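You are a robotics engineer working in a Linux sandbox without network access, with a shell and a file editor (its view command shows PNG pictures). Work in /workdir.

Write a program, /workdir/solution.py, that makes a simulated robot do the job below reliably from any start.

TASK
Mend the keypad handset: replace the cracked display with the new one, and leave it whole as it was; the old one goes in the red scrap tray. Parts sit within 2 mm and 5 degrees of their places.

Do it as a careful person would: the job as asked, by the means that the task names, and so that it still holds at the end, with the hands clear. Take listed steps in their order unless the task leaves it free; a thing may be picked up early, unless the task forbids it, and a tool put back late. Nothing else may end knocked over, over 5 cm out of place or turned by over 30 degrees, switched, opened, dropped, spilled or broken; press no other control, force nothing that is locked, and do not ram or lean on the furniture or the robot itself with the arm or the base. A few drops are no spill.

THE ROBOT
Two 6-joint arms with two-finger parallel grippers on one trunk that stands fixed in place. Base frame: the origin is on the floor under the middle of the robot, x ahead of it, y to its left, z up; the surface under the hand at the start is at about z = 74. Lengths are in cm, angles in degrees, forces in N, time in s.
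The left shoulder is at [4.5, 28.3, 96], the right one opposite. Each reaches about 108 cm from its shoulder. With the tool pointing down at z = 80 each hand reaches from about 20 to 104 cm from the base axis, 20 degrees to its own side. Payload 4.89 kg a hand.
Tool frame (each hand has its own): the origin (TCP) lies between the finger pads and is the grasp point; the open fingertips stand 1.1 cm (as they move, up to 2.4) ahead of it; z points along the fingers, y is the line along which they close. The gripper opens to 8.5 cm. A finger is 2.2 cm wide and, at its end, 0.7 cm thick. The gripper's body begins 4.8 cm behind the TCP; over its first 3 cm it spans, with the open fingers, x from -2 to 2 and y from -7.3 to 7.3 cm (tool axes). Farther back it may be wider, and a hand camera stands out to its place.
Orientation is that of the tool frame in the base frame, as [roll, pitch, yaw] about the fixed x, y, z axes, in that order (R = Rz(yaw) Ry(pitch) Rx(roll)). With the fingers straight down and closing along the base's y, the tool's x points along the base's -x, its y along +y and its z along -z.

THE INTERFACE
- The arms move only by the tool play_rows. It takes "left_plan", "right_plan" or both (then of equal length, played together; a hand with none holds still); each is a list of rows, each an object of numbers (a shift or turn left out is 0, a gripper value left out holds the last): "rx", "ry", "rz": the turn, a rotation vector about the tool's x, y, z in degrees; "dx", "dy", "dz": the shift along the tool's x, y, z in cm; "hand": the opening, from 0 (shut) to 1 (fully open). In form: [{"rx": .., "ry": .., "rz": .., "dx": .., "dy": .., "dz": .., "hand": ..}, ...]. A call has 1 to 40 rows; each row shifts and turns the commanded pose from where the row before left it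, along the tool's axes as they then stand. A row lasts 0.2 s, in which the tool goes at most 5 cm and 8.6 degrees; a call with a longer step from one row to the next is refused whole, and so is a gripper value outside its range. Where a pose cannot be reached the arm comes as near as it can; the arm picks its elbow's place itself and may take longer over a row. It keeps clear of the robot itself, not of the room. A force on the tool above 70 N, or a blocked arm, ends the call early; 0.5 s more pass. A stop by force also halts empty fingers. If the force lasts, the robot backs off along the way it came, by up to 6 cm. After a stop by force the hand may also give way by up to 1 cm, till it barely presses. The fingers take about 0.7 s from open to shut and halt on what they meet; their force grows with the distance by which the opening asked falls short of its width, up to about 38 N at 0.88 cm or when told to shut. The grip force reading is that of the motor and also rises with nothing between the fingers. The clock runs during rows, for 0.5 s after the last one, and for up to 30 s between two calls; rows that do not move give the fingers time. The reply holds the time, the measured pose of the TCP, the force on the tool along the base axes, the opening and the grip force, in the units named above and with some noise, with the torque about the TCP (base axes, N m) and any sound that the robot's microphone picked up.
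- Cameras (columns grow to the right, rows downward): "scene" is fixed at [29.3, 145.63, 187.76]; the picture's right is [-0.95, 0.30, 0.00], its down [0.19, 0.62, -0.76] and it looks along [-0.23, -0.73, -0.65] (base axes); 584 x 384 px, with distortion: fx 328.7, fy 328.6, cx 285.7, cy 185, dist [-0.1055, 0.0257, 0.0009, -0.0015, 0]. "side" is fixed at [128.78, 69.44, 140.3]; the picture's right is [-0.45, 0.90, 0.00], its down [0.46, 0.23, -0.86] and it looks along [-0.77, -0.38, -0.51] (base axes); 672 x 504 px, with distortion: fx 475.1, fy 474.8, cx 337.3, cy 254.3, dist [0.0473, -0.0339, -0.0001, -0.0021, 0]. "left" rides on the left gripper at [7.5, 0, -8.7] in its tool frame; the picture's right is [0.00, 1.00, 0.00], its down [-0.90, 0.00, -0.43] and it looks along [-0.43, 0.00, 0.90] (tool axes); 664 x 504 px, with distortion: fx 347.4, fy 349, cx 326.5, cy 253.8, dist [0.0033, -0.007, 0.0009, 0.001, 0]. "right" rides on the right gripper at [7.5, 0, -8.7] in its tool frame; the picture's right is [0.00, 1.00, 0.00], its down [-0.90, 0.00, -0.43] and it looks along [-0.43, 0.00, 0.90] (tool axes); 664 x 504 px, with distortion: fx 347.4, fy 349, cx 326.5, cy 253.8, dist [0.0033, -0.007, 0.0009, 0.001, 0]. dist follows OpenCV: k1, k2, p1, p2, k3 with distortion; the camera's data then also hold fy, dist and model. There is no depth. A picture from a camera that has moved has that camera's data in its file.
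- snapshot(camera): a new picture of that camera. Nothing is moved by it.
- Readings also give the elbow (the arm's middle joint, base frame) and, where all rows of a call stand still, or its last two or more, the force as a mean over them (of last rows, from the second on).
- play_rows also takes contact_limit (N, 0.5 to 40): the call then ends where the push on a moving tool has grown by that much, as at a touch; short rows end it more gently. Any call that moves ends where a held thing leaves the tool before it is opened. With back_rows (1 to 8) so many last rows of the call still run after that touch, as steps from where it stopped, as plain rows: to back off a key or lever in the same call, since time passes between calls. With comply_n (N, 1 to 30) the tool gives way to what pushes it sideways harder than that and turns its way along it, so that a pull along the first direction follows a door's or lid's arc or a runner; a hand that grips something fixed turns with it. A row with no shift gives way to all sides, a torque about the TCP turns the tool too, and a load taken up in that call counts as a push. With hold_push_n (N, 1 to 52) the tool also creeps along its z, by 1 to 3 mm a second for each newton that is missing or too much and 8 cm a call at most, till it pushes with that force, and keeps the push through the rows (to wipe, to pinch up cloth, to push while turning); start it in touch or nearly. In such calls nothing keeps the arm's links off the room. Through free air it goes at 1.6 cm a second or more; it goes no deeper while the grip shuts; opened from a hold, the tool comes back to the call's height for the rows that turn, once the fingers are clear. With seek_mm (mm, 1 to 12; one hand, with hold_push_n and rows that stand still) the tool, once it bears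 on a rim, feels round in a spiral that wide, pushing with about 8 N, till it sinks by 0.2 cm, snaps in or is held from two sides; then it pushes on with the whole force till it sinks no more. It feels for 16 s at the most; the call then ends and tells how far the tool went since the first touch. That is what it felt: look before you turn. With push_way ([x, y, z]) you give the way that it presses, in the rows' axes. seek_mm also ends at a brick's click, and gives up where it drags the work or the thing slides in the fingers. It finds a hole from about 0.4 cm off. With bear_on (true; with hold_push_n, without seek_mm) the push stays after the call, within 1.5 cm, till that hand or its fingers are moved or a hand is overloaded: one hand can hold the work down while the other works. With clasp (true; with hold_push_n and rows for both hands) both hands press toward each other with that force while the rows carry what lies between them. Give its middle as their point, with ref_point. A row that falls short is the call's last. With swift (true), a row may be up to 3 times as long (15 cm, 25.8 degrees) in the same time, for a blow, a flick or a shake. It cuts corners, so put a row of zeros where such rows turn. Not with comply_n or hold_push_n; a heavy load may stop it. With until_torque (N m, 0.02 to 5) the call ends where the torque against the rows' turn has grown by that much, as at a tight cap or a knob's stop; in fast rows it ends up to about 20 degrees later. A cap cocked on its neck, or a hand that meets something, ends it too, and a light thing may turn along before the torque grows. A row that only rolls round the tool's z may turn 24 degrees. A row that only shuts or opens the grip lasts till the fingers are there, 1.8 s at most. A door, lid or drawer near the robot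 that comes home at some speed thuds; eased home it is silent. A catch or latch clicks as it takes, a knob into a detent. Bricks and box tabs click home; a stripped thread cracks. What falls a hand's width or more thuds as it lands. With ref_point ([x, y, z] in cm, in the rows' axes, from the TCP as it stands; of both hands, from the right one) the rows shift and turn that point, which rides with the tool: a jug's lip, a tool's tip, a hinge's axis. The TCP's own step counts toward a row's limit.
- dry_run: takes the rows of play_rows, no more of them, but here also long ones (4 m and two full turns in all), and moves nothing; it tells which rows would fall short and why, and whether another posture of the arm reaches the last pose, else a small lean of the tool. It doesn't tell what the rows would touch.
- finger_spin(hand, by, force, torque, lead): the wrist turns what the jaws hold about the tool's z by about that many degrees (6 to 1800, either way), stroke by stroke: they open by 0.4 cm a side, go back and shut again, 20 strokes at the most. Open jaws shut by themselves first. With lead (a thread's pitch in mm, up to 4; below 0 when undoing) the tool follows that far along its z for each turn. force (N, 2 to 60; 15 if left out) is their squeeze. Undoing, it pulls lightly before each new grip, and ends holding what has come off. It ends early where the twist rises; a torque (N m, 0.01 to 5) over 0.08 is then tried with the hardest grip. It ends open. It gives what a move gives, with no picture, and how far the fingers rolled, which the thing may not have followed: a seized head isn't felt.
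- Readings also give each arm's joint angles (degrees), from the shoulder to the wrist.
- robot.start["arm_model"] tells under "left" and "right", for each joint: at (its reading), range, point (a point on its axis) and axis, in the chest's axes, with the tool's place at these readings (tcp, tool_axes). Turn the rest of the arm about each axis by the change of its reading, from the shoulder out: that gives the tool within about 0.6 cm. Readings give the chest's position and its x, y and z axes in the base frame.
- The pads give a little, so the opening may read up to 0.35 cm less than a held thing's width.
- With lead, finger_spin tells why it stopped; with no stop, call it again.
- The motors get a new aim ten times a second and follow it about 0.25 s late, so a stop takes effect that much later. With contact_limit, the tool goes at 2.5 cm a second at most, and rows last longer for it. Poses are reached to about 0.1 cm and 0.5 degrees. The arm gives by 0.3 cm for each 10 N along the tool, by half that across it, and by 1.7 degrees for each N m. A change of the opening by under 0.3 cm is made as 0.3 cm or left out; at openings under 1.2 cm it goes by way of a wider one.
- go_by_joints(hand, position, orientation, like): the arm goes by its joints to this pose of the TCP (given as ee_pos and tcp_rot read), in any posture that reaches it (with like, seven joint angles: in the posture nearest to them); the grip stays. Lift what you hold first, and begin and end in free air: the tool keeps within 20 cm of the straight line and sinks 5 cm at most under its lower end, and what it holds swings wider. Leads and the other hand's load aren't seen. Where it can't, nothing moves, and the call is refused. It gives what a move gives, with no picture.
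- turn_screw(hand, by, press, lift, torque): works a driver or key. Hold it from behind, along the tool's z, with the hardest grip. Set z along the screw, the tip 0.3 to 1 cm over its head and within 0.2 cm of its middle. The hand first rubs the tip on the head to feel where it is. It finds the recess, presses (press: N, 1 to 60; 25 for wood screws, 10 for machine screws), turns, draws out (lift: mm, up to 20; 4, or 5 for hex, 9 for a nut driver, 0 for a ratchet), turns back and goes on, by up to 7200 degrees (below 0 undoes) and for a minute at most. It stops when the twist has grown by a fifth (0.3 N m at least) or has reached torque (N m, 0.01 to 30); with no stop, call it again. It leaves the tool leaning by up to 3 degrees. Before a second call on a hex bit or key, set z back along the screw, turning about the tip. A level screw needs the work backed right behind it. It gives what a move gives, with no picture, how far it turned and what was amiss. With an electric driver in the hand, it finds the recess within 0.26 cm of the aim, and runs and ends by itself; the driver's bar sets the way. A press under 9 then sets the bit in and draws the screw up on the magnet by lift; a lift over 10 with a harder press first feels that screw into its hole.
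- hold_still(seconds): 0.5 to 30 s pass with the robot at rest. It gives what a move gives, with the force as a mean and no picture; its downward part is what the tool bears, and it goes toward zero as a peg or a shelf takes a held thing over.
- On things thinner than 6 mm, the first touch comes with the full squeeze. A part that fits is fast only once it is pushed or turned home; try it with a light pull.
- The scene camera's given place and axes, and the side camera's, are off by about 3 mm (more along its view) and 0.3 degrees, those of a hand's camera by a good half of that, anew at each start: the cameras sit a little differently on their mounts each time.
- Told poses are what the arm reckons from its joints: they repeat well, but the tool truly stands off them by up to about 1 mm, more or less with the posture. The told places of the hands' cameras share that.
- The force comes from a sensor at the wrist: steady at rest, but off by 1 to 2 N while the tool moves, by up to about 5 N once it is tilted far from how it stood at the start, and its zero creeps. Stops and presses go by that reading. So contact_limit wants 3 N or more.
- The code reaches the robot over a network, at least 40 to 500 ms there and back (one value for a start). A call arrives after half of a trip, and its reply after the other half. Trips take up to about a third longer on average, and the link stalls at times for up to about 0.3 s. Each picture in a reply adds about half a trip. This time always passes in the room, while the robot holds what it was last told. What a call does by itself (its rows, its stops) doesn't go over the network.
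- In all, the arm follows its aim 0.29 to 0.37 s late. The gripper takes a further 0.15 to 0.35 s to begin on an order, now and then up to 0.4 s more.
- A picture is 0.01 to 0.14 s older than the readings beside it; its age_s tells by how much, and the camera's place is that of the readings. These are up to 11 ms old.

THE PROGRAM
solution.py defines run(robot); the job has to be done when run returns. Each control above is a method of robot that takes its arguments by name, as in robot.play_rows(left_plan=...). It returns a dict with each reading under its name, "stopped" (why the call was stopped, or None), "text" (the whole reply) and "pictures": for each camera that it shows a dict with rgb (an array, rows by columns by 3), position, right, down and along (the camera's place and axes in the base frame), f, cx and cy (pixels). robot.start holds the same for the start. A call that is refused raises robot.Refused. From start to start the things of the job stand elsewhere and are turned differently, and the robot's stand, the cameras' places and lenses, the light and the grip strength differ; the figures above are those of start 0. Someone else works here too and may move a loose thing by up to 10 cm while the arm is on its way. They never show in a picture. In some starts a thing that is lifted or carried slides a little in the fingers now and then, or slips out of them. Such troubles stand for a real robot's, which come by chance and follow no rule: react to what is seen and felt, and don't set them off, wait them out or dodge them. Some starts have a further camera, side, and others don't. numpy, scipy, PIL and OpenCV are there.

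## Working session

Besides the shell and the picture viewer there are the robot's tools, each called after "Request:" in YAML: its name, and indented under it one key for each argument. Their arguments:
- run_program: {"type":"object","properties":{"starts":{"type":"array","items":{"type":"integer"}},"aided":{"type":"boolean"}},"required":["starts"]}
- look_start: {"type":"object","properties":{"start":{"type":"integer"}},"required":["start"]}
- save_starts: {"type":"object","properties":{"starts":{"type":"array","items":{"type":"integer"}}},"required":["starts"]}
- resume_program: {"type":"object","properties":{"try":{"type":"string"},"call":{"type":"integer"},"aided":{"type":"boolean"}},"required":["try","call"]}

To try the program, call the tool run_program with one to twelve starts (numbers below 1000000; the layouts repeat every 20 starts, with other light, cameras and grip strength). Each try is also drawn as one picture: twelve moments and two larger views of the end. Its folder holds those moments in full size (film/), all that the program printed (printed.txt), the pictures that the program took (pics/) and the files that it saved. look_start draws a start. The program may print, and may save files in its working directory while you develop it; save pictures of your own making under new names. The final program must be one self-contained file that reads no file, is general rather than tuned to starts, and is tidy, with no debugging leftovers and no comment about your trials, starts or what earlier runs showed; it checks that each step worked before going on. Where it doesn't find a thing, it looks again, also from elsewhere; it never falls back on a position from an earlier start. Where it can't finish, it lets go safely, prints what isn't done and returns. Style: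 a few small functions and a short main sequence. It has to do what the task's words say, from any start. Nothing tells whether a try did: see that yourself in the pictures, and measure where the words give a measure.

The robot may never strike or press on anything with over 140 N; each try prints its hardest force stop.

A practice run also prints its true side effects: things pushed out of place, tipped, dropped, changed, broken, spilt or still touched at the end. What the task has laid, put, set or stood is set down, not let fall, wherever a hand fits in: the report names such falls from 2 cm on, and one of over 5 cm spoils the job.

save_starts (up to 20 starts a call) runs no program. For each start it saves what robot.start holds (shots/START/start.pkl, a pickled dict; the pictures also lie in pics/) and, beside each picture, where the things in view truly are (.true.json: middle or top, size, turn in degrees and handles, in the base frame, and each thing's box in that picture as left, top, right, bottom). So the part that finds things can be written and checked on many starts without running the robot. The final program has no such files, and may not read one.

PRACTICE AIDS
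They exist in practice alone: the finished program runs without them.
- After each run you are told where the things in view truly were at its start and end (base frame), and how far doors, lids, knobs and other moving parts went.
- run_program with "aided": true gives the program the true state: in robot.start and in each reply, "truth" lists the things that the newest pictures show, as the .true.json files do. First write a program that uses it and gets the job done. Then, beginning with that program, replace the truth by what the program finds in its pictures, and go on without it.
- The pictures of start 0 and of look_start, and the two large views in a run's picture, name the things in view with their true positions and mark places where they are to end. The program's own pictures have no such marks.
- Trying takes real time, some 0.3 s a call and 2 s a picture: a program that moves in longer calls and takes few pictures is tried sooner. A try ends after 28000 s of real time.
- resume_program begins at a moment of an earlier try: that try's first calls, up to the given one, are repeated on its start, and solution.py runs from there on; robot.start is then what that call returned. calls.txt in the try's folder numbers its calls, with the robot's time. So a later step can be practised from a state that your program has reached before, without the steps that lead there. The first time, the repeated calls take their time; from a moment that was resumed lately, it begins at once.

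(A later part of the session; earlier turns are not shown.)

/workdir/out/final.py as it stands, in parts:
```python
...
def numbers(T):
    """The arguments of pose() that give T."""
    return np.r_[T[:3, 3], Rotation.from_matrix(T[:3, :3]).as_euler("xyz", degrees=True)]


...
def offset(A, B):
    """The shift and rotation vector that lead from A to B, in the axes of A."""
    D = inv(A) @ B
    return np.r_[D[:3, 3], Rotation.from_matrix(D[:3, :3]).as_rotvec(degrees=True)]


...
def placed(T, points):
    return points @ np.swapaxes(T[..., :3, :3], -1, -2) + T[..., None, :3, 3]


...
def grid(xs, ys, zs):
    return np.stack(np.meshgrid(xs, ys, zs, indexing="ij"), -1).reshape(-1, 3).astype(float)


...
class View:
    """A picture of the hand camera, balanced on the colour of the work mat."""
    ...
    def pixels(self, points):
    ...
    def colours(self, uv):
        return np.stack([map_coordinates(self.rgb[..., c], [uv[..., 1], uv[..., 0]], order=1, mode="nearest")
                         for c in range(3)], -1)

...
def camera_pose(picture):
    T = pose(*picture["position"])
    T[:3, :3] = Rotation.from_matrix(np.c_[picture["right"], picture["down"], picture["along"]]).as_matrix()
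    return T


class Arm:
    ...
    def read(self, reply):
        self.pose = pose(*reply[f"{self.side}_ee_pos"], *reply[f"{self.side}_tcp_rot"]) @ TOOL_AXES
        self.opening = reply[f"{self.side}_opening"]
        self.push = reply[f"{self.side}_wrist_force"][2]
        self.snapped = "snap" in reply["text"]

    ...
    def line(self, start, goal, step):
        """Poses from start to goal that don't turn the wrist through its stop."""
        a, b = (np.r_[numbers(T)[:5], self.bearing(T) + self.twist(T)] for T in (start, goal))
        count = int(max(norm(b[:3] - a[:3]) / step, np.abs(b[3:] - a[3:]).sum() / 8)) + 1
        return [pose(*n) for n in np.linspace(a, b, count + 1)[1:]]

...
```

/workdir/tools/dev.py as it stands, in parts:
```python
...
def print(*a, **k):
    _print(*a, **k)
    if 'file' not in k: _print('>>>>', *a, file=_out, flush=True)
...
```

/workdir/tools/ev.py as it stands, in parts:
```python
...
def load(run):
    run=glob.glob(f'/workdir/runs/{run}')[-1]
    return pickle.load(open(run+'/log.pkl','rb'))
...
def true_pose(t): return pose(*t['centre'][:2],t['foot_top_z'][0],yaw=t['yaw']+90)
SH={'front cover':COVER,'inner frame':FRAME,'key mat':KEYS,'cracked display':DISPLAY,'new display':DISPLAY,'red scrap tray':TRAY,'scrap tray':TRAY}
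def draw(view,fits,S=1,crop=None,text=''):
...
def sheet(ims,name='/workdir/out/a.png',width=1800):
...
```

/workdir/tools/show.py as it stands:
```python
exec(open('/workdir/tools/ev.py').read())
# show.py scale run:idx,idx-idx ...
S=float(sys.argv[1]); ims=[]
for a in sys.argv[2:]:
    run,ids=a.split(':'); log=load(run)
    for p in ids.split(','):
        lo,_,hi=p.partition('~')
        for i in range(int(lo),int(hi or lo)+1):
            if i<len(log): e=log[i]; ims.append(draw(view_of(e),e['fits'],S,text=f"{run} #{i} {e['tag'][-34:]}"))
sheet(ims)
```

```bash
cd /workdir; cat runs/012_start1/dev.txt; cut -c1-170 runs/012_start3/dev.txt
```

```text
#-1 c9 survey scrap tray q 1.00/0.94 at [  0.59 -19.36  -2.82  -0.98   0.11   0.57] err [  0.04  -0.5    0.53 179.58] 
#4 c11 survey>find scrap tray q 0.84/1.00 at [  0.62 -19.84  -3.13  -0.59  -0.18   0.95] err [  0.02  -0.02   0.22 179.97] 
#-1 c11 survey new display q 1.00/0.96 at [-11.45  -6.3   -1.94   0.91   0.69 -24.78] err [-0.02  0.04  0.01  0.24] 
#5 c13 survey>find new display q 1.00/0.96 at [-11.46  -6.36  -1.91  -0.02   0.22 -24.69] err [-0.01 -0.01  0.04  0.33] 
#6 c15 survey>find front cover q 0.96/1.00 seat [ 0.1  -0.14  0.05  0.19 -0.08  0.04] err [ 0.09 -0.01 -0.    0.06] 
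   spot inner frame [ 0. 12.  0.] 0.3s
   spot key mat [-11.   9.   0.] 0.1s
>>>> Not done: there is no free place for the front cover.
>>>> calls 17 pictures 7 time 28.7
#-1 c9 survey scrap tray q 0.86/0.91 at [  1.17 -18.02  -2.76  -0.82   0.11  84.89] err [ 0.39  0.14  0.47 -0.25] 
#4 c11 survey>find scrap tray q 0.88/0.99 at [  1.3  -18.44  -3.11  -0.76   0.23  84.97] err [-0.01 -0.03  0.12 -0.17] 
#-1 c11 survey new display q 1.00/0.96 at [-13.64  -5.8   -1.99   2.3    0.16 -33.74] err [-0.06  0.04 -0.15  0.11] 
#5 c13 survey>find new display q 1.00/0.96 at [-13.6   -5.78  -1.9    0.23  -0.17 -33.5 ] err [-0.04  0.08 -0.06  0.37] 
#6 c15 survey>find front cover q 1.00/1.00 seat [-0.27 -0.07  0.15  0.05  0.03  0.23] err [-0.01  0.04 -0.01  0.09] 
   spot inner frame [ 0. 12.  0.] 0.2s
   spot key mat [-11.   9.   0.] 0.1s
   spot front cover [-12. -15.   0.] 0.2s
#7 c17 set_aside>find front cover q 1.00/1.00 seat [-0.01  0.01  0.02  0.1   0.08 -0.02] err [-0.02  0.05  0.01  0.07] 
   grip front cover [ 0.    0.    2.24 -0.    0.    0.  ] 5.6 6.8 0.0s
#8 c21 set_aside>pick>lying front cover q 0.98/1.00 seat [ 0.02 -0.   -0.02  0.14 -0.06 -0.01] err [ 0.    0.04 -0.03  0.08] 
#9 c23 set_aside>pick>lying front cover q 1.00/0.99 seat [ 0.02  0.01  0.    0.24 -0.05 -0.01] err [ 0.    0.05 -0.01  0.08] 
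   call 25 set_aside>bring>pick>go>follow>play F [0.0, 0.4, -0.4] z 81.58 open 5.6  heard: pop
#10 c26 set_aside>pick>held front cover q 1.00/0.99 seat [ 0.02 -0.01  1.8   0.25 -0.03 -0.03] err [ 0.01  0.03 -0.01  0.06] 
   spot front cover [-12. -15.   0.] 0.2s
#11 c28 set_aside>put_aside>carry>held front cover q 0.96/0.99 at [-12.13 -15.    -0.73   0.07  -0.11  -0.02] err [-0.03  0.09 -0.04  0.07] 
#12 c30 set_aside>put_aside>set_down>held front cover q 1.00/0.99 at [-11.95 -15.02  -2.78   0.11  -0.09  -0.03] err [0.02 0.06 0.01 0.06] 
#13 c32 set_aside>put_aside>set_down>held front cover q 1.00/0.99 at [-11.98 -15.03  -3.37  -0.4    0.04  -0.01] err [-0.02  0.05  0.02  0.08] tilt 1/0 
#14 c38 set_aside>find front cover q 0.93/1.00 at [-12.11 -15.11  -3.38  -0.02   0.02  -0.13] err [ 0.06  0.05  0.01 -0.05] 
#15 c40 set_aside>find key mat q 1.00/1.00 seat [-0.05 -0.   -0.01  0.01 -0.02  0.09] err [-0.02  0.1  -0.02  0.18] 
   grip key mat [-0.    0.    2.49 -0.    0.   -0.  ] 3.76 5.0 0.1s
#16 c44 set_aside>pick>lying key mat q 0.97/1.00 seat [-0.05  0.   -0.01  0.11  0.02  0.16] err [-0.01  0.11 -0.02  0.25] 
#17 c46 set_aside>pick>lying key mat q 0.93/1.00 seat [-0.04 -0.   -0.    0.11  0.2   0.15] err [-0.01  0.11 -0.01  0.24] 
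#18 c49 set_aside>pick>held key mat q 0.89/0.94 seat [-0.03 -0.03  1.01 -0.05 -0.26  0.34] err [ 0.01  0.07 -0.    0.42] 
   spot key mat [-11.   9.   0.] 0.1s
   call 50 set_aside>bring>put_aside>carry>go>follow>play F [0.2, -0.2, 0.1] z 79.26 open 3.08 stopped in row 13 (left hand): the held thing left
>>>> key mat: stopped in row 13 (left hand): the held thing left the tool; the commanded pose is now the measured one
#19 c54 set_aside>find key mat q 1.00/1.00 at [-10.65   9.32  -3.47  -0.14  -0.45  -5.23] err [-0.01  0.08 -0.08 -0.14] 
#20 c56 set_aside>find inner frame q 1.00/0.95 seat [-0.02 -0.02  0.04 -0.08  0.22  0.09] err [-0.01  0.1   0.03  0.17] 
   grip inner frame [-0.    0.    2.28 -0.    0.    0.  ] 4.9 6.1 0.0s
#21 c60 set_aside>pick>lying inner frame q 1.00/0.95 seat [-0.02 -0.02  0.04  0.05  0.03  0.08] err [-0.01  0.09  0.03  0.16] 
#22 c62 set_aside>pick>lying inner frame q 0.99/0.95 seat [-0.04 -0.    0.04  0.09 -0.1   0.13] err [-0.03  0.11  0.03  0.22] 
#23 c65 set_aside>pick>held inner frame q 1.00/0.97 seat [ 0.   -0.03  1.01 -0.14 -0.22 -0.23] err [ 0.01  0.09 -0.   -0.14] 
   spot inner frame [ 1. 12.  0.] 0.1s
#24 c67 set_aside>put_aside>carry>held inner frame q 1.00/0.98 at [ 0.89 12.04 -0.79 -0.19 -0.27 -0.19] err [ 0.02  0.07  0.   -0.1 ] 
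#25 c69 set_aside>put_aside>set_down>held inner frame q 1.00/0.98 at [ 1.07 11.99 -2.78 -0.13  0.23  0.3 ] err [-0.02  0.09  0.01  0.38] 
#26 c71 set_aside>put_aside>set_down>held inner frame q 0.99/0.98 at [ 0.97 12.05 -3.36  0.24 -0.04 -0.2 ] err [-0.05  0.07  0.03 -0.11] 
#27 c77 set_aside>find inner frame q 0.98/1.00 at [ 0.88 12.1  -3.41  0.17 -0.01 -0.03] err [-0.    0.12 -0.02  0.06] 
#28 c79 throw_out>find cracked display q 1.00/0.93 seat [ 0.01 -0.01 -0.01  0.05  0.09 -0.06] err [ 0.02  0.03 -0.02  0.03] 
   grip cracked display [ 0.    0.    2.31 -0.    0.    0.  ] 3.8 5.0 0.1s
#29 c83 throw_out>pick>lying cracked display q 1.00/0.93 seat [ 0.03 -0.02  0.02 -0.28 -0.04 -0.06] err [0.05 0.03 0.01 0.03] 
#30 c85 throw_out>pick>lying cracked display q 0.99/0.93 seat [ 0.   -0.02  0.01 -0.07  0.06 -0.07] err [ 0.02  0.03 -0.    0.02] 
#31 c88 throw_out>pick>held cracked display q 1.00/0.89 seat [ 0.02 -0.02  1.02 -0.11 -0.03 -0.04] err [0.03 0.03 0.01 0.04] 
#32 c90 throw_out>scrap>carry>held cracked display q 0.99/0.89 at [  1.44 -18.26  -0.86  -0.     0.05  -5.07] err [ 0.04  0.03 -0.07  0.01] 
#33 c91 throw_out>scrap>tray_stays scrap tray q 0.89/0.84 at [  1.36 -18.29  -3.26  -0.8    0.1   84.72] err [ 0.05  0.11  0.13 -0.19] 
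#34 c93 throw_out>scrap>set_down>held cracked display q 1.00/0.88 at [  1.49 -18.37  -2.34  -0.01   0.08  -5.57] err [ 0.01  0.13  0.05 -0.49] 
#35 c95 throw_out>scrap>set_down>held cracked display q 1.00/0.88 at [  1.54 -18.37  -2.98  -0.01   0.11  -5.04] err [0.06 0.13 0.01 0.04] 
#36 c96 throw_out>scrap>tray_stays scrap tray q 0.86/0.82 at [  1.37 -18.31  -3.27  -0.86   0.03  84.73] err [ 0.04  0.11  0.12 -0.18] 
#37 c102 throw_out>find cracked display q 1.00/0.94 at [  1.54 -18.26  -3.06   0.08  -0.01  -4.9 ] err [ 0.06  0.1  -0.07  0.19] 
#38 c104 assemble>find new display q 1.00/0.96 at [-13.3   -5.68  -2.09  -0.19  -0.5  -33.79] err [ 0.01  0.09 -0.1   0.29] 
   grip new display [ 0.    0.    2.31  0.    0.   -0.  ] 3.8 5.0 0.1s
#39 c108 assemble>pick>lying new display q 1.00/0.94 at [-13.35  -5.68  -2.     0.01  -0.14 -33.81] err [-0.03  0.07 -0.01  0.27] 
#40 c110 assemble>pick>lying new display q 1.00/0.93 at [-13.34  -5.66  -1.99  -0.06  -0.22 -33.81] err [-0.03  0.08 -0.    0.28] 
#41 c113 assemble>pick>held new display q 0.98/0.89 at [-13.4   -5.72  -1.02  -0.2   -0.1  -33.57] err [-0.03  0.1  -0.03  0.52] 
#42 c116 assemble>seat>carry>held new display q 1.00/0.88 seat [-0.02  0.09  0.91  0.17 -0.   -0.14] err [ 0.07  0.07  0.   -0.05] 
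#43 c118 assemble>seat>align>held new display q 1.00/0.88 seat [ 0.07 -0.02  0.82  0.16  0.01 -0.15] err [ 0.01  0.09  0.01 -0.07] 
#44 c120 assemble>seat>align>held new display q 1.00/0.88 seat [-0.05  0.01  0.81 -0.39  0.1   0.35] err [0.04 0.13 0.   0.44] 
#45 c122 assemble>seat>align>held new display q 1.00/0.88 seat [-0.05 -0.    0.83  0.17 -0.01 -0.14] err [ 0.04  0.11  0.02 -0.06] 
#46 c124 assemble>seat>align>held new display q 1.00/0.88 seat [ 0.05  0.    0.81  0.15 -0.02 -0.13] err [ 0.    0.12 -0.   -0.04] 
#47 c126 assemble>seat>align>held new display q 1.00/0.88 seat [-0.05  0.01  0.52 -0.25  0.08  0.25] err [0.04 0.13 0.01 0.34] 
#48 c128 assemble>seat>align>held new display q 1.00/0.88 seat [ 0.03 -0.01  0.67  0.21 -0.03 -0.18] err [-0.02  0.11  0.06 -0.1 ] 
   call 129 assemble>bring>seat>steer>feel>go>follow>play F [0.0, 0.3, 0.7] z 79.95 open 3.8 stopped in row 9 (left hand): the force on the too
#49 c131 assemble>seat>held new display q 1.00/0.88 seat [ 0.07 -0.01  0.02  0.08 -0.06 -0.11] err [ 0.02  0.11  0.01 -0.02] 
#50 c137 assemble>find new display q 1.00/0.95 seat [ 0.04 -0.03 -0.01  0.16  0.42  0.24] err [-0.02  0.08 -0.02  0.33] 
#51 c139 assemble>find inner frame q 0.91/1.00 at [ 0.88 12.07 -3.4  -0.33  0.19 -0.06] err [-0.    0.09 -0.01  0.03] 
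   grip inner frame [-0.    0.    2.28  0.    0.    0.  ] 4.9 6.1 0.0s
#52 c143 assemble>pick>lying inner frame q 0.90/1.00 at [ 0.94 12.08 -3.41 -0.03  0.26 -0.04] err [ 0.06  0.1  -0.02  0.05] 
#53 c145 assemble>pick>lying inner frame q 0.90/0.99 at [ 0.95 12.07 -3.43  0.07  0.24 -0.05] err [ 0.07  0.09 -0.04  0.04] 
#54 c148 assemble>pick>held inner frame q 0.95/0.98 at [ 0.88 12.07 -2.38  0.02 -0.26 -0.14] err [-0.    0.09  0.01 -0.06] 
   call 150 assemble>bring>seat>carry>go>follow>play F [0.5, 0.5, -1.1] z 79.1 open 3.95 stopped in row 1 (left hand): the held thing left 
>>>> inner frame: stopped in row 1 (left hand): the held thing left the tool; the commanded pose is now the measured one
#55 c154 assemble>find inner frame q 0.90/1.00 at [ 1.22 12.04 -3.39 -0.18  0.37  0.32] err [0.06 0.06 0.   0.41] 
#56 c156 assemble>set_aside>find inner frame q 0.91/1.00 at [ 1.19 12.02 -3.38 -0.07  0.11  0.32] err [0.03 0.05 0.01 0.4 ] 
#57 c158 assemble>find new display q 1.00/0.96 seat [ 0.04 -0.04 -0.02 -0.16  0.16  0.19] err [-0.01  0.08 -0.03  0.28] 
#58 c160 assemble>find inner frame q 0.91/1.00 at [ 1.2  12.05 -3.41 -0.    0.08  0.32] err [ 0.03  0.07 -0.02  0.4 ] 
   grip inner frame [0.   0.   2.28 0.   0.   0.  ] 4.9 6.1 0.0s
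#59 c164 assemble>pick>lying inner frame q 0.90/1.00 at [ 1.25 12.03 -3.43  0.    0.3   0.28] err [ 0.09  0.05 -0.04  0.37] 
#60 c166 assemble>pick>lying inner frame q 0.90/0.99 at [ 1.25 12.02 -3.41  0.    0.26  0.31] err [ 0.09  0.05 -0.02  0.4 ] 
#61 c168 assemble>pick>lying inner frame q 0.88/0.99 at [ 1.27 12.03 -3.41  0.06  0.24  0.3 ] err [ 0.11  0.05 -0.02  0.39] 
#62 c171 assemble>pick>held inner frame q 0.94/0.98 at [ 1.19 12.11 -2.37 -0.06 -0.17  0.23] err [-0.05  0.06  0.02  0.32] 
#63 c174 assemble>seat>carry>held inner frame q 0.96/0.96 seat [-0.    0.04  0.96  0.   -0.19  0.22] err [ 0.    0.01 -0.05  0.31] 
#64 c176 assemble>seat>align>held inner frame q 0.99/0.95 seat [-0.02  0.08  0.79  0.1   0.28 -0.27] err [-0.01  0.05  0.08 -0.19] 
#65 c178 assemble>seat>align>held inner frame q 1.00/0.97 seat [ 0.05 -0.05  0.86  0.05 -0.14  0.11] err [-0.08  0.06  0.05  0.2 ] 
#66 c180 assemble>seat>align>held inner frame q 0.96/0.96 seat [-0.05 -0.03  0.78  0.06 -0.08  0.09] err [-0.04  0.08  0.07  0.18] 
#67 c182 assemble>seat>align>held inner frame q 0.97/0.96 seat [-0.02  0.07  0.77  0.03 -0.1   0.1 ] err [-0.01  0.04  0.06  0.19] 
#68 c184 assemble>seat>align>held inner frame q 0.99/0.97 seat [ 0.05 -0.07  0.67  0.22  0.41 -0.42] err [-0.01  0.11  0.06 -0.33] tilt 1/0 
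#69 c186 assemble>seat>align>held inner frame q 0.99/0.95 seat [-0.02  0.02  0.56 -0.52  0.02  0.12] err [-0.08  0.06  0.05  0.2 ] tilt 1/0 
   call 187 assemble>bring>seat>steer>feel>go>follow>play F [0.1, 0.5, 1.6] z 79.84 open 4.88 stopped in row 9 (left hand): the force on the too
#70 c189 assemble>seat>held inner frame q 1.00/0.96 seat [-0.02  0.02  0.03  0.   -0.09  0.09] err [-0.01  0.13  0.02  0.18] 
#71 c195 assemble>find inner frame q 0.95/0.97 seat [-0.    0.    0.03  0.03  0.3   0.05] err [0.01 0.11 0.02 0.14] 
#72 c197 assemble>find key mat q 0.99/1.00 at [-10.64   9.35  -3.44   0.08  -0.37  -5.17] err [-0.    0.11 -0.05 -0.08] 
   grip key mat [0.   0.   2.49 0.   0.   0.  ] 3.76 5.0 0.1s
#73 c201 assemble>pick>lying key mat q 0.93/1.00 at [-10.65   9.33  -3.41  -0.1   -0.01  -5.18] err [-0.    0.09 -0.02 -0.1 ] 
#74 c203 assemble>pick>lying key mat q 0.93/1.00 at [-10.66   9.32  -3.41  -0.03  -0.07  -5.14] err [-0.02  0.08 -0.02 -0.05] 
#75 c206 assemble>pick>held key mat q 0.91/0.94 at [-10.68   9.28  -2.36  -0.05  -0.17  -5.13] err [-0.03  0.03  0.03 -0.04] 
#76 c209 assemble>seat>carry>held key mat q 0.90/0.94 seat [-0.08  0.02  0.44  0.36  0.34 -0.25] err [ 0.03  0.05  0.03 -0.17] 
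#77 c211 assemble>seat>align>held key mat q 0.94/0.94 seat [ 0.03 -0.    0.86 -0.16 -0.22  0.26] err [-0.01  0.03  0.05  0.35] 
#78 c213 assemble>seat>align>held key mat q 0.91/0.94 seat [ 0.03 -0.02  0.52 -0.26 -0.05  0.24] err [-0.01  0.02  0.01  0.33] 
   call 214 assemble>bring>seat>steer>feel>go>follow>play F [-0.3, 0.2, 0.1] z 80.87 open 3.75 stopped in row 9 (left hand): the force on the too
#79 c216 assemble>seat>held key mat q 0.93/0.94 seat [0.   0.   0.08 0.42 0.19 0.26] err [-0.03  0.04 -0.03  0.35] 
#80 c222 assemble>find key mat q 0.99/1.00 seat [-0.    0.01 -0.01  0.19  0.21 -0.05] err [-0.04  0.05 -0.02  0.04] 
#81 c224 assemble>find front cover q 0.95/1.00 at [-12.12 -15.08  -3.38   0.26   0.14  -0.11] err [ 0.05  0.07  0.01 -0.02] 
   grip front cover [-0.   -0.    2.24  0.    0.   -0.  ] 5.6 6.8 0.0s
#82 c228 assemble>pick>lying front cover q 1.00/1.00 at [-12.1  -15.1   -3.41  -0.08  -0.17  -0.14] err [ 0.07  0.05 -0.02 -0.06] 
#83 c230 assemble>pick>lying front cover q 1.00/0.99 at [-12.07 -15.08  -3.41  -0.1   -0.17  -0.1 ] err [ 0.1   0.07 -0.02 -0.01] 
#84 c233 assemble>pick>held front cover q 1.00/0.99 at [-12.11 -15.14  -2.42   0.3   -0.14  -0.14] err [-0.    0.08 -0.03 -0.05] 
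#85 c236 assemble>seat>carry>held front cover q 1.00/0.99 seat [-0.02  0.08  1.92  0.23 -0.1  -0.13] err [ 0.03  0.05  0.01 -0.04] 
#86 c238 assemble>seat>align>held front cover q 1.00/0.99 seat [ 0.03  0.    1.71 -0.23 -0.   -0.13] err [-0.05  0.11 -0.   -0.05] 
#87 c240 assemble>seat>align>held front cover q 1.00/0.99 seat [-0.01 -0.02  0.62 -0.52  0.01 -0.18] err [-0.02  0.02  0.01 -0.09] tilt 1/0 
   call 241 assemble>bring>seat>steer>feel>go>follow>play F [-0.3, 0.2, 1.5] z 80.02 open 5.6 stopped in row 9 (left hand): the force on the too
#88 c243 assemble>seat>held front cover q 1.00/0.99 seat [-0.    0.01  0.13  0.01 -0.13 -0.16] err [-0.01  0.05  0.02 -0.08] 
   call 247 assemble>bring>seat>press_home>go>follow>play F [-2.7, 3.7, 13.0] z 79.88 open 5.6  heard: snap
#89 c253 assemble>find front cover q 1.00/1.00 seat [-0.01 -0.    0.01  0.08 -0.03 -0.15] err [-0.02  0.04 -0.   -0.06] 
>>>> The handset is mended.
>>>> calls 254 pictures 90 time 308.1
```

```bash
cd /workdir; python tools/show.py 0.8 012_start1:0~6
```

```text
(no output)
```

View /workdir/out/a.png

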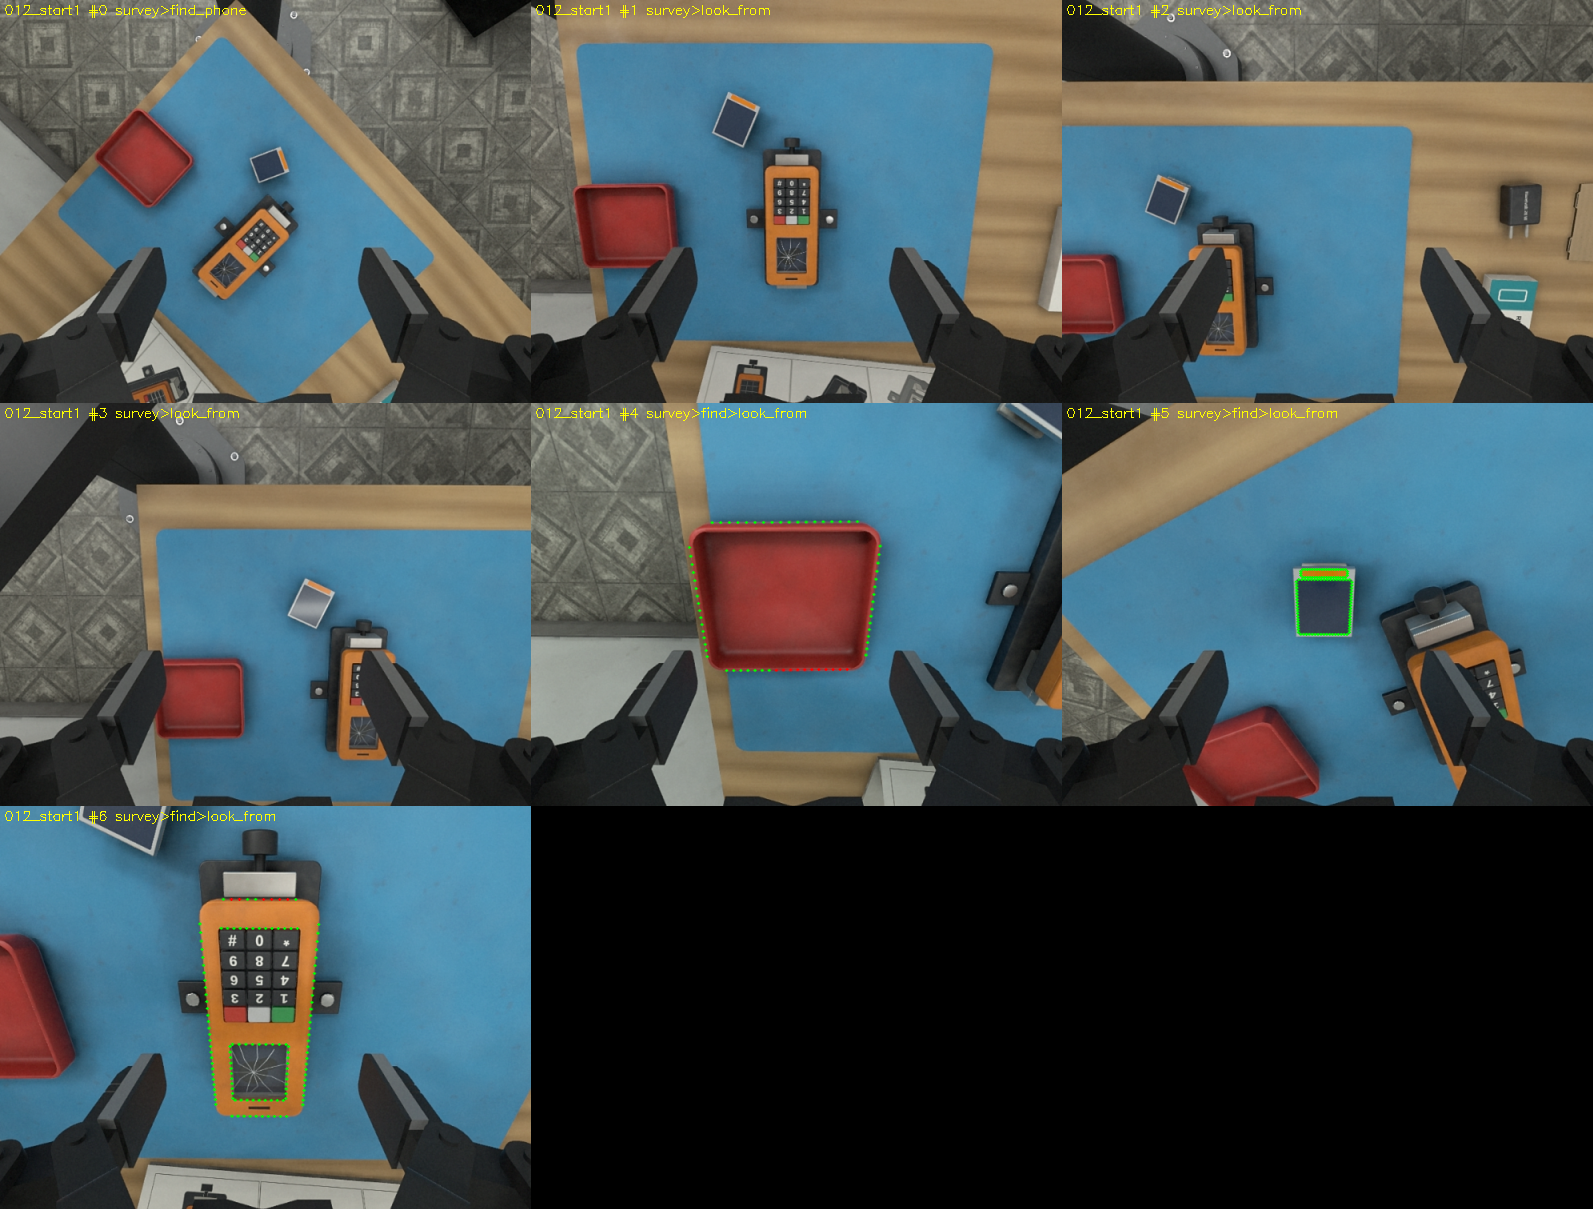

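```bash
cd /workdir; for s in 2 7; do echo == $s; grep -E '>>>>|NONE|call |spot|seat>held|assemble>find' runs/012_start$s/dev.txt | cut -c1-165; done
```

```text
== 2
   spot inner frame [ 0. 12.  0.] 0.2s
   spot key mat [-11.   9.   0.] 0.1s
   spot front cover [-12.  -9.   0.] 0.2s
   call 25 set_aside>bring>pick>go>follow>play F [0.0, 0.4, -0.5] z 81.66 open 5.6  heard: pop
   spot front cover [-12.  -9.   0.] 0.2s
   call 32 set_aside>bring>put_aside>set_down>steer>feel>go>follow>play F [-1.0, 0.5, 2.1] z 76.47 open 5.6 stopped in row 7 (left hand): the force on the too
   spot key mat [-11.   9.   0.] 0.1s
   spot inner frame [ 0. 12.  0.] 0.2s
#41 c112 assemble>find new display q 1.00/0.91 at [-12.1  -17.68  -2.04  -0.22   0.22  29.05] err [-0.07 -0.05  0.04 -0.13] 
   call 139 assemble>bring>seat>steer>feel>go>follow>play F [-0.2, 0.2, 0.1] z 80.08 open 3.8 stopped in row 7 (left hand): the force on the too
#53 c141 assemble>seat>held new display q 1.00/0.88 seat [ 0.05  0.02  0.13 -0.15  0.2  -0.35] err [ 0.03 -0.11  0.   -0.53] 
#54 c143 assemble>seat>held new display q 1.00/0.88 seat [-0.01  0.08  1.09 -0.24  0.27 -0.37] err [-0.02 -0.05  0.06 -0.55] 
   call 156 assemble>bring>seat>steer>feel>go>follow>play F [-0.1, 0.7, 1.3] z 80.04 open 3.8 stopped in row 9 (left hand): the force on the too
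#61 c158 assemble>seat>held new display q 1.00/0.88 seat [ 0.06  0.    0.09 -0.29 -0.22  0.1 ] err [ 0.04 -0.12  0.07 -0.08] 
#62 c164 assemble>find new display q 1.00/0.95 seat [ 0.02  0.02 -0.07 -0.4  -0.16 -0.03] err [ 0.   -0.1   0.01 -0.21] 
#63 c166 assemble>find inner frame q 0.97/1.00 at [ 0.05 12.14 -3.48 -0.07  0.07 -0.14] err [-0.03 -0.06 -0.   -0.32] 
#64 c170 assemble>pick>lying inner frame NONE true [ 1.76 18.72 -3.47  0.    0.    1.18] tilt 0 
>>>> inner frame: it isn't where it was
#65 c174 assemble>find inner frame q 0.82/0.94 at [ 1.92 18.83 -3.9  -1.82 -1.72  0.44] err [ 0.16  0.11 -0.43 -0.74] 
#66 c176 assemble>find inner frame q 1.00/1.00 at [ 1.73 18.58 -3.46 -0.58 -0.18  0.99] err [-0.03 -0.14  0.02 -0.19] 
#68 c180 assemble>find new display q 1.00/0.94 seat [ 0.    0.03 -0.06 -0.23  0.21 -0.03] err [-0.02 -0.1   0.01 -0.21] 
#69 c182 assemble>find inner frame q 0.91/1.00 at [ 1.75 18.58 -3.48 -0.18  0.01  0.98] err [-0.01 -0.14 -0.01 -0.2 ] 
   call 211 assemble>bring>seat>steer>feel>go>follow>play F [-0.2, 0.4, 0.5] z 79.87 open 4.88 stopped in row 10 (left hand): the force on the to
#82 c213 assemble>seat>held inner frame q 1.00/0.97 seat [-0.03  0.03 -0.03 -0.39  0.    0.02] err [ 0.01 -0.08  0.05 -0.16] 
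#83 c219 assemble>find inner frame q 0.92/0.96 seat [-0.06  0.04  0.   -0.31 -0.02  0.05] err [-0.01 -0.07  0.08 -0.13] 
#84 c221 assemble>find key mat q 1.00/1.00 at [-11.     9.02  -3.51  -0.55  -0.12  -0.39] err [ 0.01 -0.11 -0.04 -0.57] 
   call 244 assemble>bring>seat>steer>feel>go>follow>play F [-0.1, -0.3, -0.2] z 80.87 open 3.76 stopped in row 9 (left hand): the force on the too
#94 c246 assemble>seat>held key mat q 0.95/0.94 seat [ 0.01  0.04 -0.   -0.05 -0.13 -0.04] err [-0.06 -0.06 -0.03 -0.22] 
#95 c252 assemble>find key mat q 0.99/1.00 seat [-0.03  0.03 -0.08 -0.12  0.37  0.25] err [ 0.04 -0.08 -0.01  0.06] 
#96 c254 assemble>find front cover q 0.98/1.00 at [-12.02  -9.03  -3.45  -0.07   0.22   0.  ] err [-0.   -0.12  0.03 -0.18] 
   call 277 assemble>bring>seat>steer>feel>go>follow>play F [0.1, 0.1, 0.8] z 79.98 open 5.6 stopped in row 10 (left hand): the force on the to
#106 c279 assemble>seat>held front cover q 1.00/0.99 seat [ 0.    0.01  0.08 -0.14  0.11  0.41] err [-0.05 -0.11  0.05  0.23] 
   call 283 assemble>bring>seat>press_home>go>follow>play F [-4.8, 3.4, 14.6] z 79.85 open 5.6  heard: snap
#107 c289 assemble>find front cover q 1.00/1.00 seat [-0.03  0.04 -0.07 -0.16  0.05  0.43] err [-0.01 -0.15  0.    0.25] 
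>>>> The handset is mended.
>>>> calls 290 pictures 108 time 333.9
== 7
   spot inner frame [ 0. 12.  0.] 0.3s
   spot key mat [-11.   9.   0.] 0.1s
   spot front cover [-12. -10.   0.] 0.2s
   call 25 set_aside>bring>pick>go>follow>play F [-0.2, 0.1, -0.5] z 81.61 open 5.6  heard: pop
   spot front cover [-12. -10.   0.] 0.2s
   spot key mat [-11.   9.   0.] 0.1s
   call 56 set_aside>bring>put_aside>set_down>steer>feel>go>follow>play F [0.2, 0.2, 0.1] z 76.69 open 3.76 stopped in row 7 (left hand): the force on the too
   spot inner frame [ 0. 12.  0.] 0.2s
#44 c117 assemble>find new display q 1.00/0.95 at [-11.08 -18.73  -2.02  -0.27   0.02  23.08] err [ 0.06 -0.07 -0.01 -0.08] 
   call 140 assemble>bring>seat>steer>feel>go>follow>play F [0.5, 0.5, 0.0] z 79.95 open 3.8 stopped in row 8 (left hand): the force on the too
#54 c142 assemble>seat>held new display q 1.00/0.89 seat [0.01 0.04 0.01 0.11 0.01 0.33] err [ 0.02 -0.01  0.02  0.17] 
#55 c148 assemble>find new display q 1.00/0.95 seat [ 0.    0.01 -0.02 -0.24 -0.04  0.33] err [ 0.01 -0.04 -0.01  0.18] 
#56 c150 assemble>find inner frame q 1.00/1.00 at [ 0.05 11.93 -3.46 -0.09 -0.22  0.2 ] err [-0.01 -0.01 -0.05  0.04] 
   call 175 assemble>bring>seat>steer>feel>go>follow>play F [0.1, 0.3, 1.1] z 79.87 open 4.92 stopped in row 8 (left hand): the force on the too
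#67 c177 assemble>seat>held inner frame q 1.00/0.96 seat [ 0.01 -0.01  0.02 -0.18 -0.01 -0.09] err [-0.04 -0.05  0.03 -0.25] 
#68 c183 assemble>find inner frame q 1.00/0.96 seat [ 0.01  0.02  0.01 -0.17  0.01 -0.11] err [-0.04 -0.02  0.01 -0.26] 
#69 c185 assemble>find key mat q 1.00/1.00 at [-11.02   9.07  -3.48   0.26  -0.3    0.26] err [ 0.01 -0.04 -0.07  0.11] 
   call 204 assemble>bring>seat>steer>feel>go>follow>play F [0.1, 0.1, 0.4] z 80.86 open 3.76 stopped in row 10 (left hand): the force on the to
#77 c206 assemble>seat>held key mat q 0.97/0.94 seat [ 0.03 -0.04 -0.02 -0.31  0.01 -0.22] err [ 0.08  0.03 -0.01 -0.37] 
#78 c212 assemble>find key mat q 1.00/1.00 seat [ 0.03 -0.04 -0.05  0.11 -0.17 -0.38] err [ 0.08 -0.07 -0.04 -0.54] 
#79 c214 assemble>find front cover q 0.98/1.00 at [-12.02 -10.    -3.42  -0.11   0.14  -0.05] err [ 0.06 -0.   -0.01 -0.21] 
   call 245 assemble>bring>seat>steer>feel>go>follow>play F [0.1, 0.5, 0.5] z 79.94 open 5.6 stopped in row 7 (left hand): the force on the too
#93 c247 assemble>seat>held front cover q 1.00/0.99 seat [ 0.05  0.    0.09 -0.02 -0.01  0.33] err [ 0.05 -0.03 -0.    0.18] 
   call 251 assemble>bring>seat>press_home>go>follow>play F [-4.9, 3.6, 16.2] z 79.83 open 5.6  heard: snap
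#94 c257 assemble>find front cover q 1.00/1.00 seat [ 0.04  0.03 -0.   -0.13 -0.01  0.31] err [ 0.04 -0.01  0.01  0.15] 
>>>> The handset is mended.
>>>> calls 258 pictures 95 time 287.4
```

```bash
cd /workdir; ls shots/0 shots/0/pics; cat > tools/lay.py <<'E'
exec(open('/workdir/tools/ev.py').read())
import json
ims=[]
for s in range(10):
    st=pickle.load(open(f'/workdir/shots/{s}/start.pkl','rb'))
    tr={}
    for f in glob.glob(f'/workdir/shots/{s}/pics/*.true.json'):
        j=json.load(open(f))
        for t in (j if isinstance(j,list) else j.get('things',j.get('truth'))): tr[t['name']]=t
    P=true_pose(tr['front cover']); 
    print(s, numbers(P)[[0,1,5]], {k:offset(P,true_pose(tr[k]))[[0,1,5]].round(1).tolist() for k in ('new display','red scrap tray') if k in tr})
    p=st['pictures']['scene']; v=View(p,camera_pose(p),np.eye(4),0)
    g=grid(np.arange(20,-35,-0.2),np.arange(35,-35,-0.2),[-3.4]); 
    im=v.colours(v.pixels(placed(P,g))).reshape(275,350,3)
    im=np.clip(im,0,255).astype(np.uint8)[...,::-1].copy()
    for k in range(0,350,50): cv2.line(im,(k+25,0),(k+25,6),(0,255,255))
    for k in range(0,275,50): cv2.line(im,(0,k),(6,k),(0,255,255))
    cv2.putText(im,str(s),(10,20),0,.6,(0,255,255),2); ims.append(im)
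sheet(ims)
E
python tools/lay.py
```

```text
shots/0:
pics
start.pkl

shots/0/pics:
000_left.json
000_left.png
000_left.true.json
000_right.json
000_right.png
000_right.true.json
000_scene.json
000_scene.png
000_scene.true.json
000_side.json
000_side.png
000_side.true.json
0 [ 60.3   4.  -45. ] {'new display': [-9.9, -8.9, 30.0], 'red scrap tray': [1.7, -16.8, -83.0]}
1 [ 56.8   0.5 -45. ] {'new display': [-11.5, -6.2, -25.0], 'red scrap tray': [0.6, -19.7, -179.0]}
2 [ 63.9   7.6 -45. ] {'new display': [-12.1, -17.7, 29.0], 'red scrap tray': [7.0, -12.1, 76.0]}
3 [ 63.9   0.5 -45. ] {'new display': [-13.4, -5.7, -34.0], 'red scrap tray': [1.5, -18.3, 85.0]}
4 [ 60.3   4.  -45. ] {'new display': [-11.2, -19.6, -16.0], 'red scrap tray': [3.0, -10.8, -46.0]}
5 [ 63.9   7.6 -45. ] {'new display': [-11.0, -15.3, 22.0], 'red scrap tray': [0.9, -17.7, -169.0]}
6 [ 60.3  -3.  -45. ] {'new display': [-14.4, -4.1, -6.0], 'red scrap tray': [5.0, -17.0, 0.0]}
7 [44.8 10.5  0. ] {'new display': [-11.2, -18.7, 23.0], 'red scrap tray': [7.3, -9.9, 72.0]}
8 [ 67.4  11.1 -45. ] {'new display': [-4.7, -17.1, 8.0], 'red scrap tray': [7.3, -10.0, 173.0]}
9 [ 60.3   4.  -45. ] {'new display': [-9.2, -14.1, -14.0], 'red scrap tray': [3.3, -13.9, 114.0]}
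```

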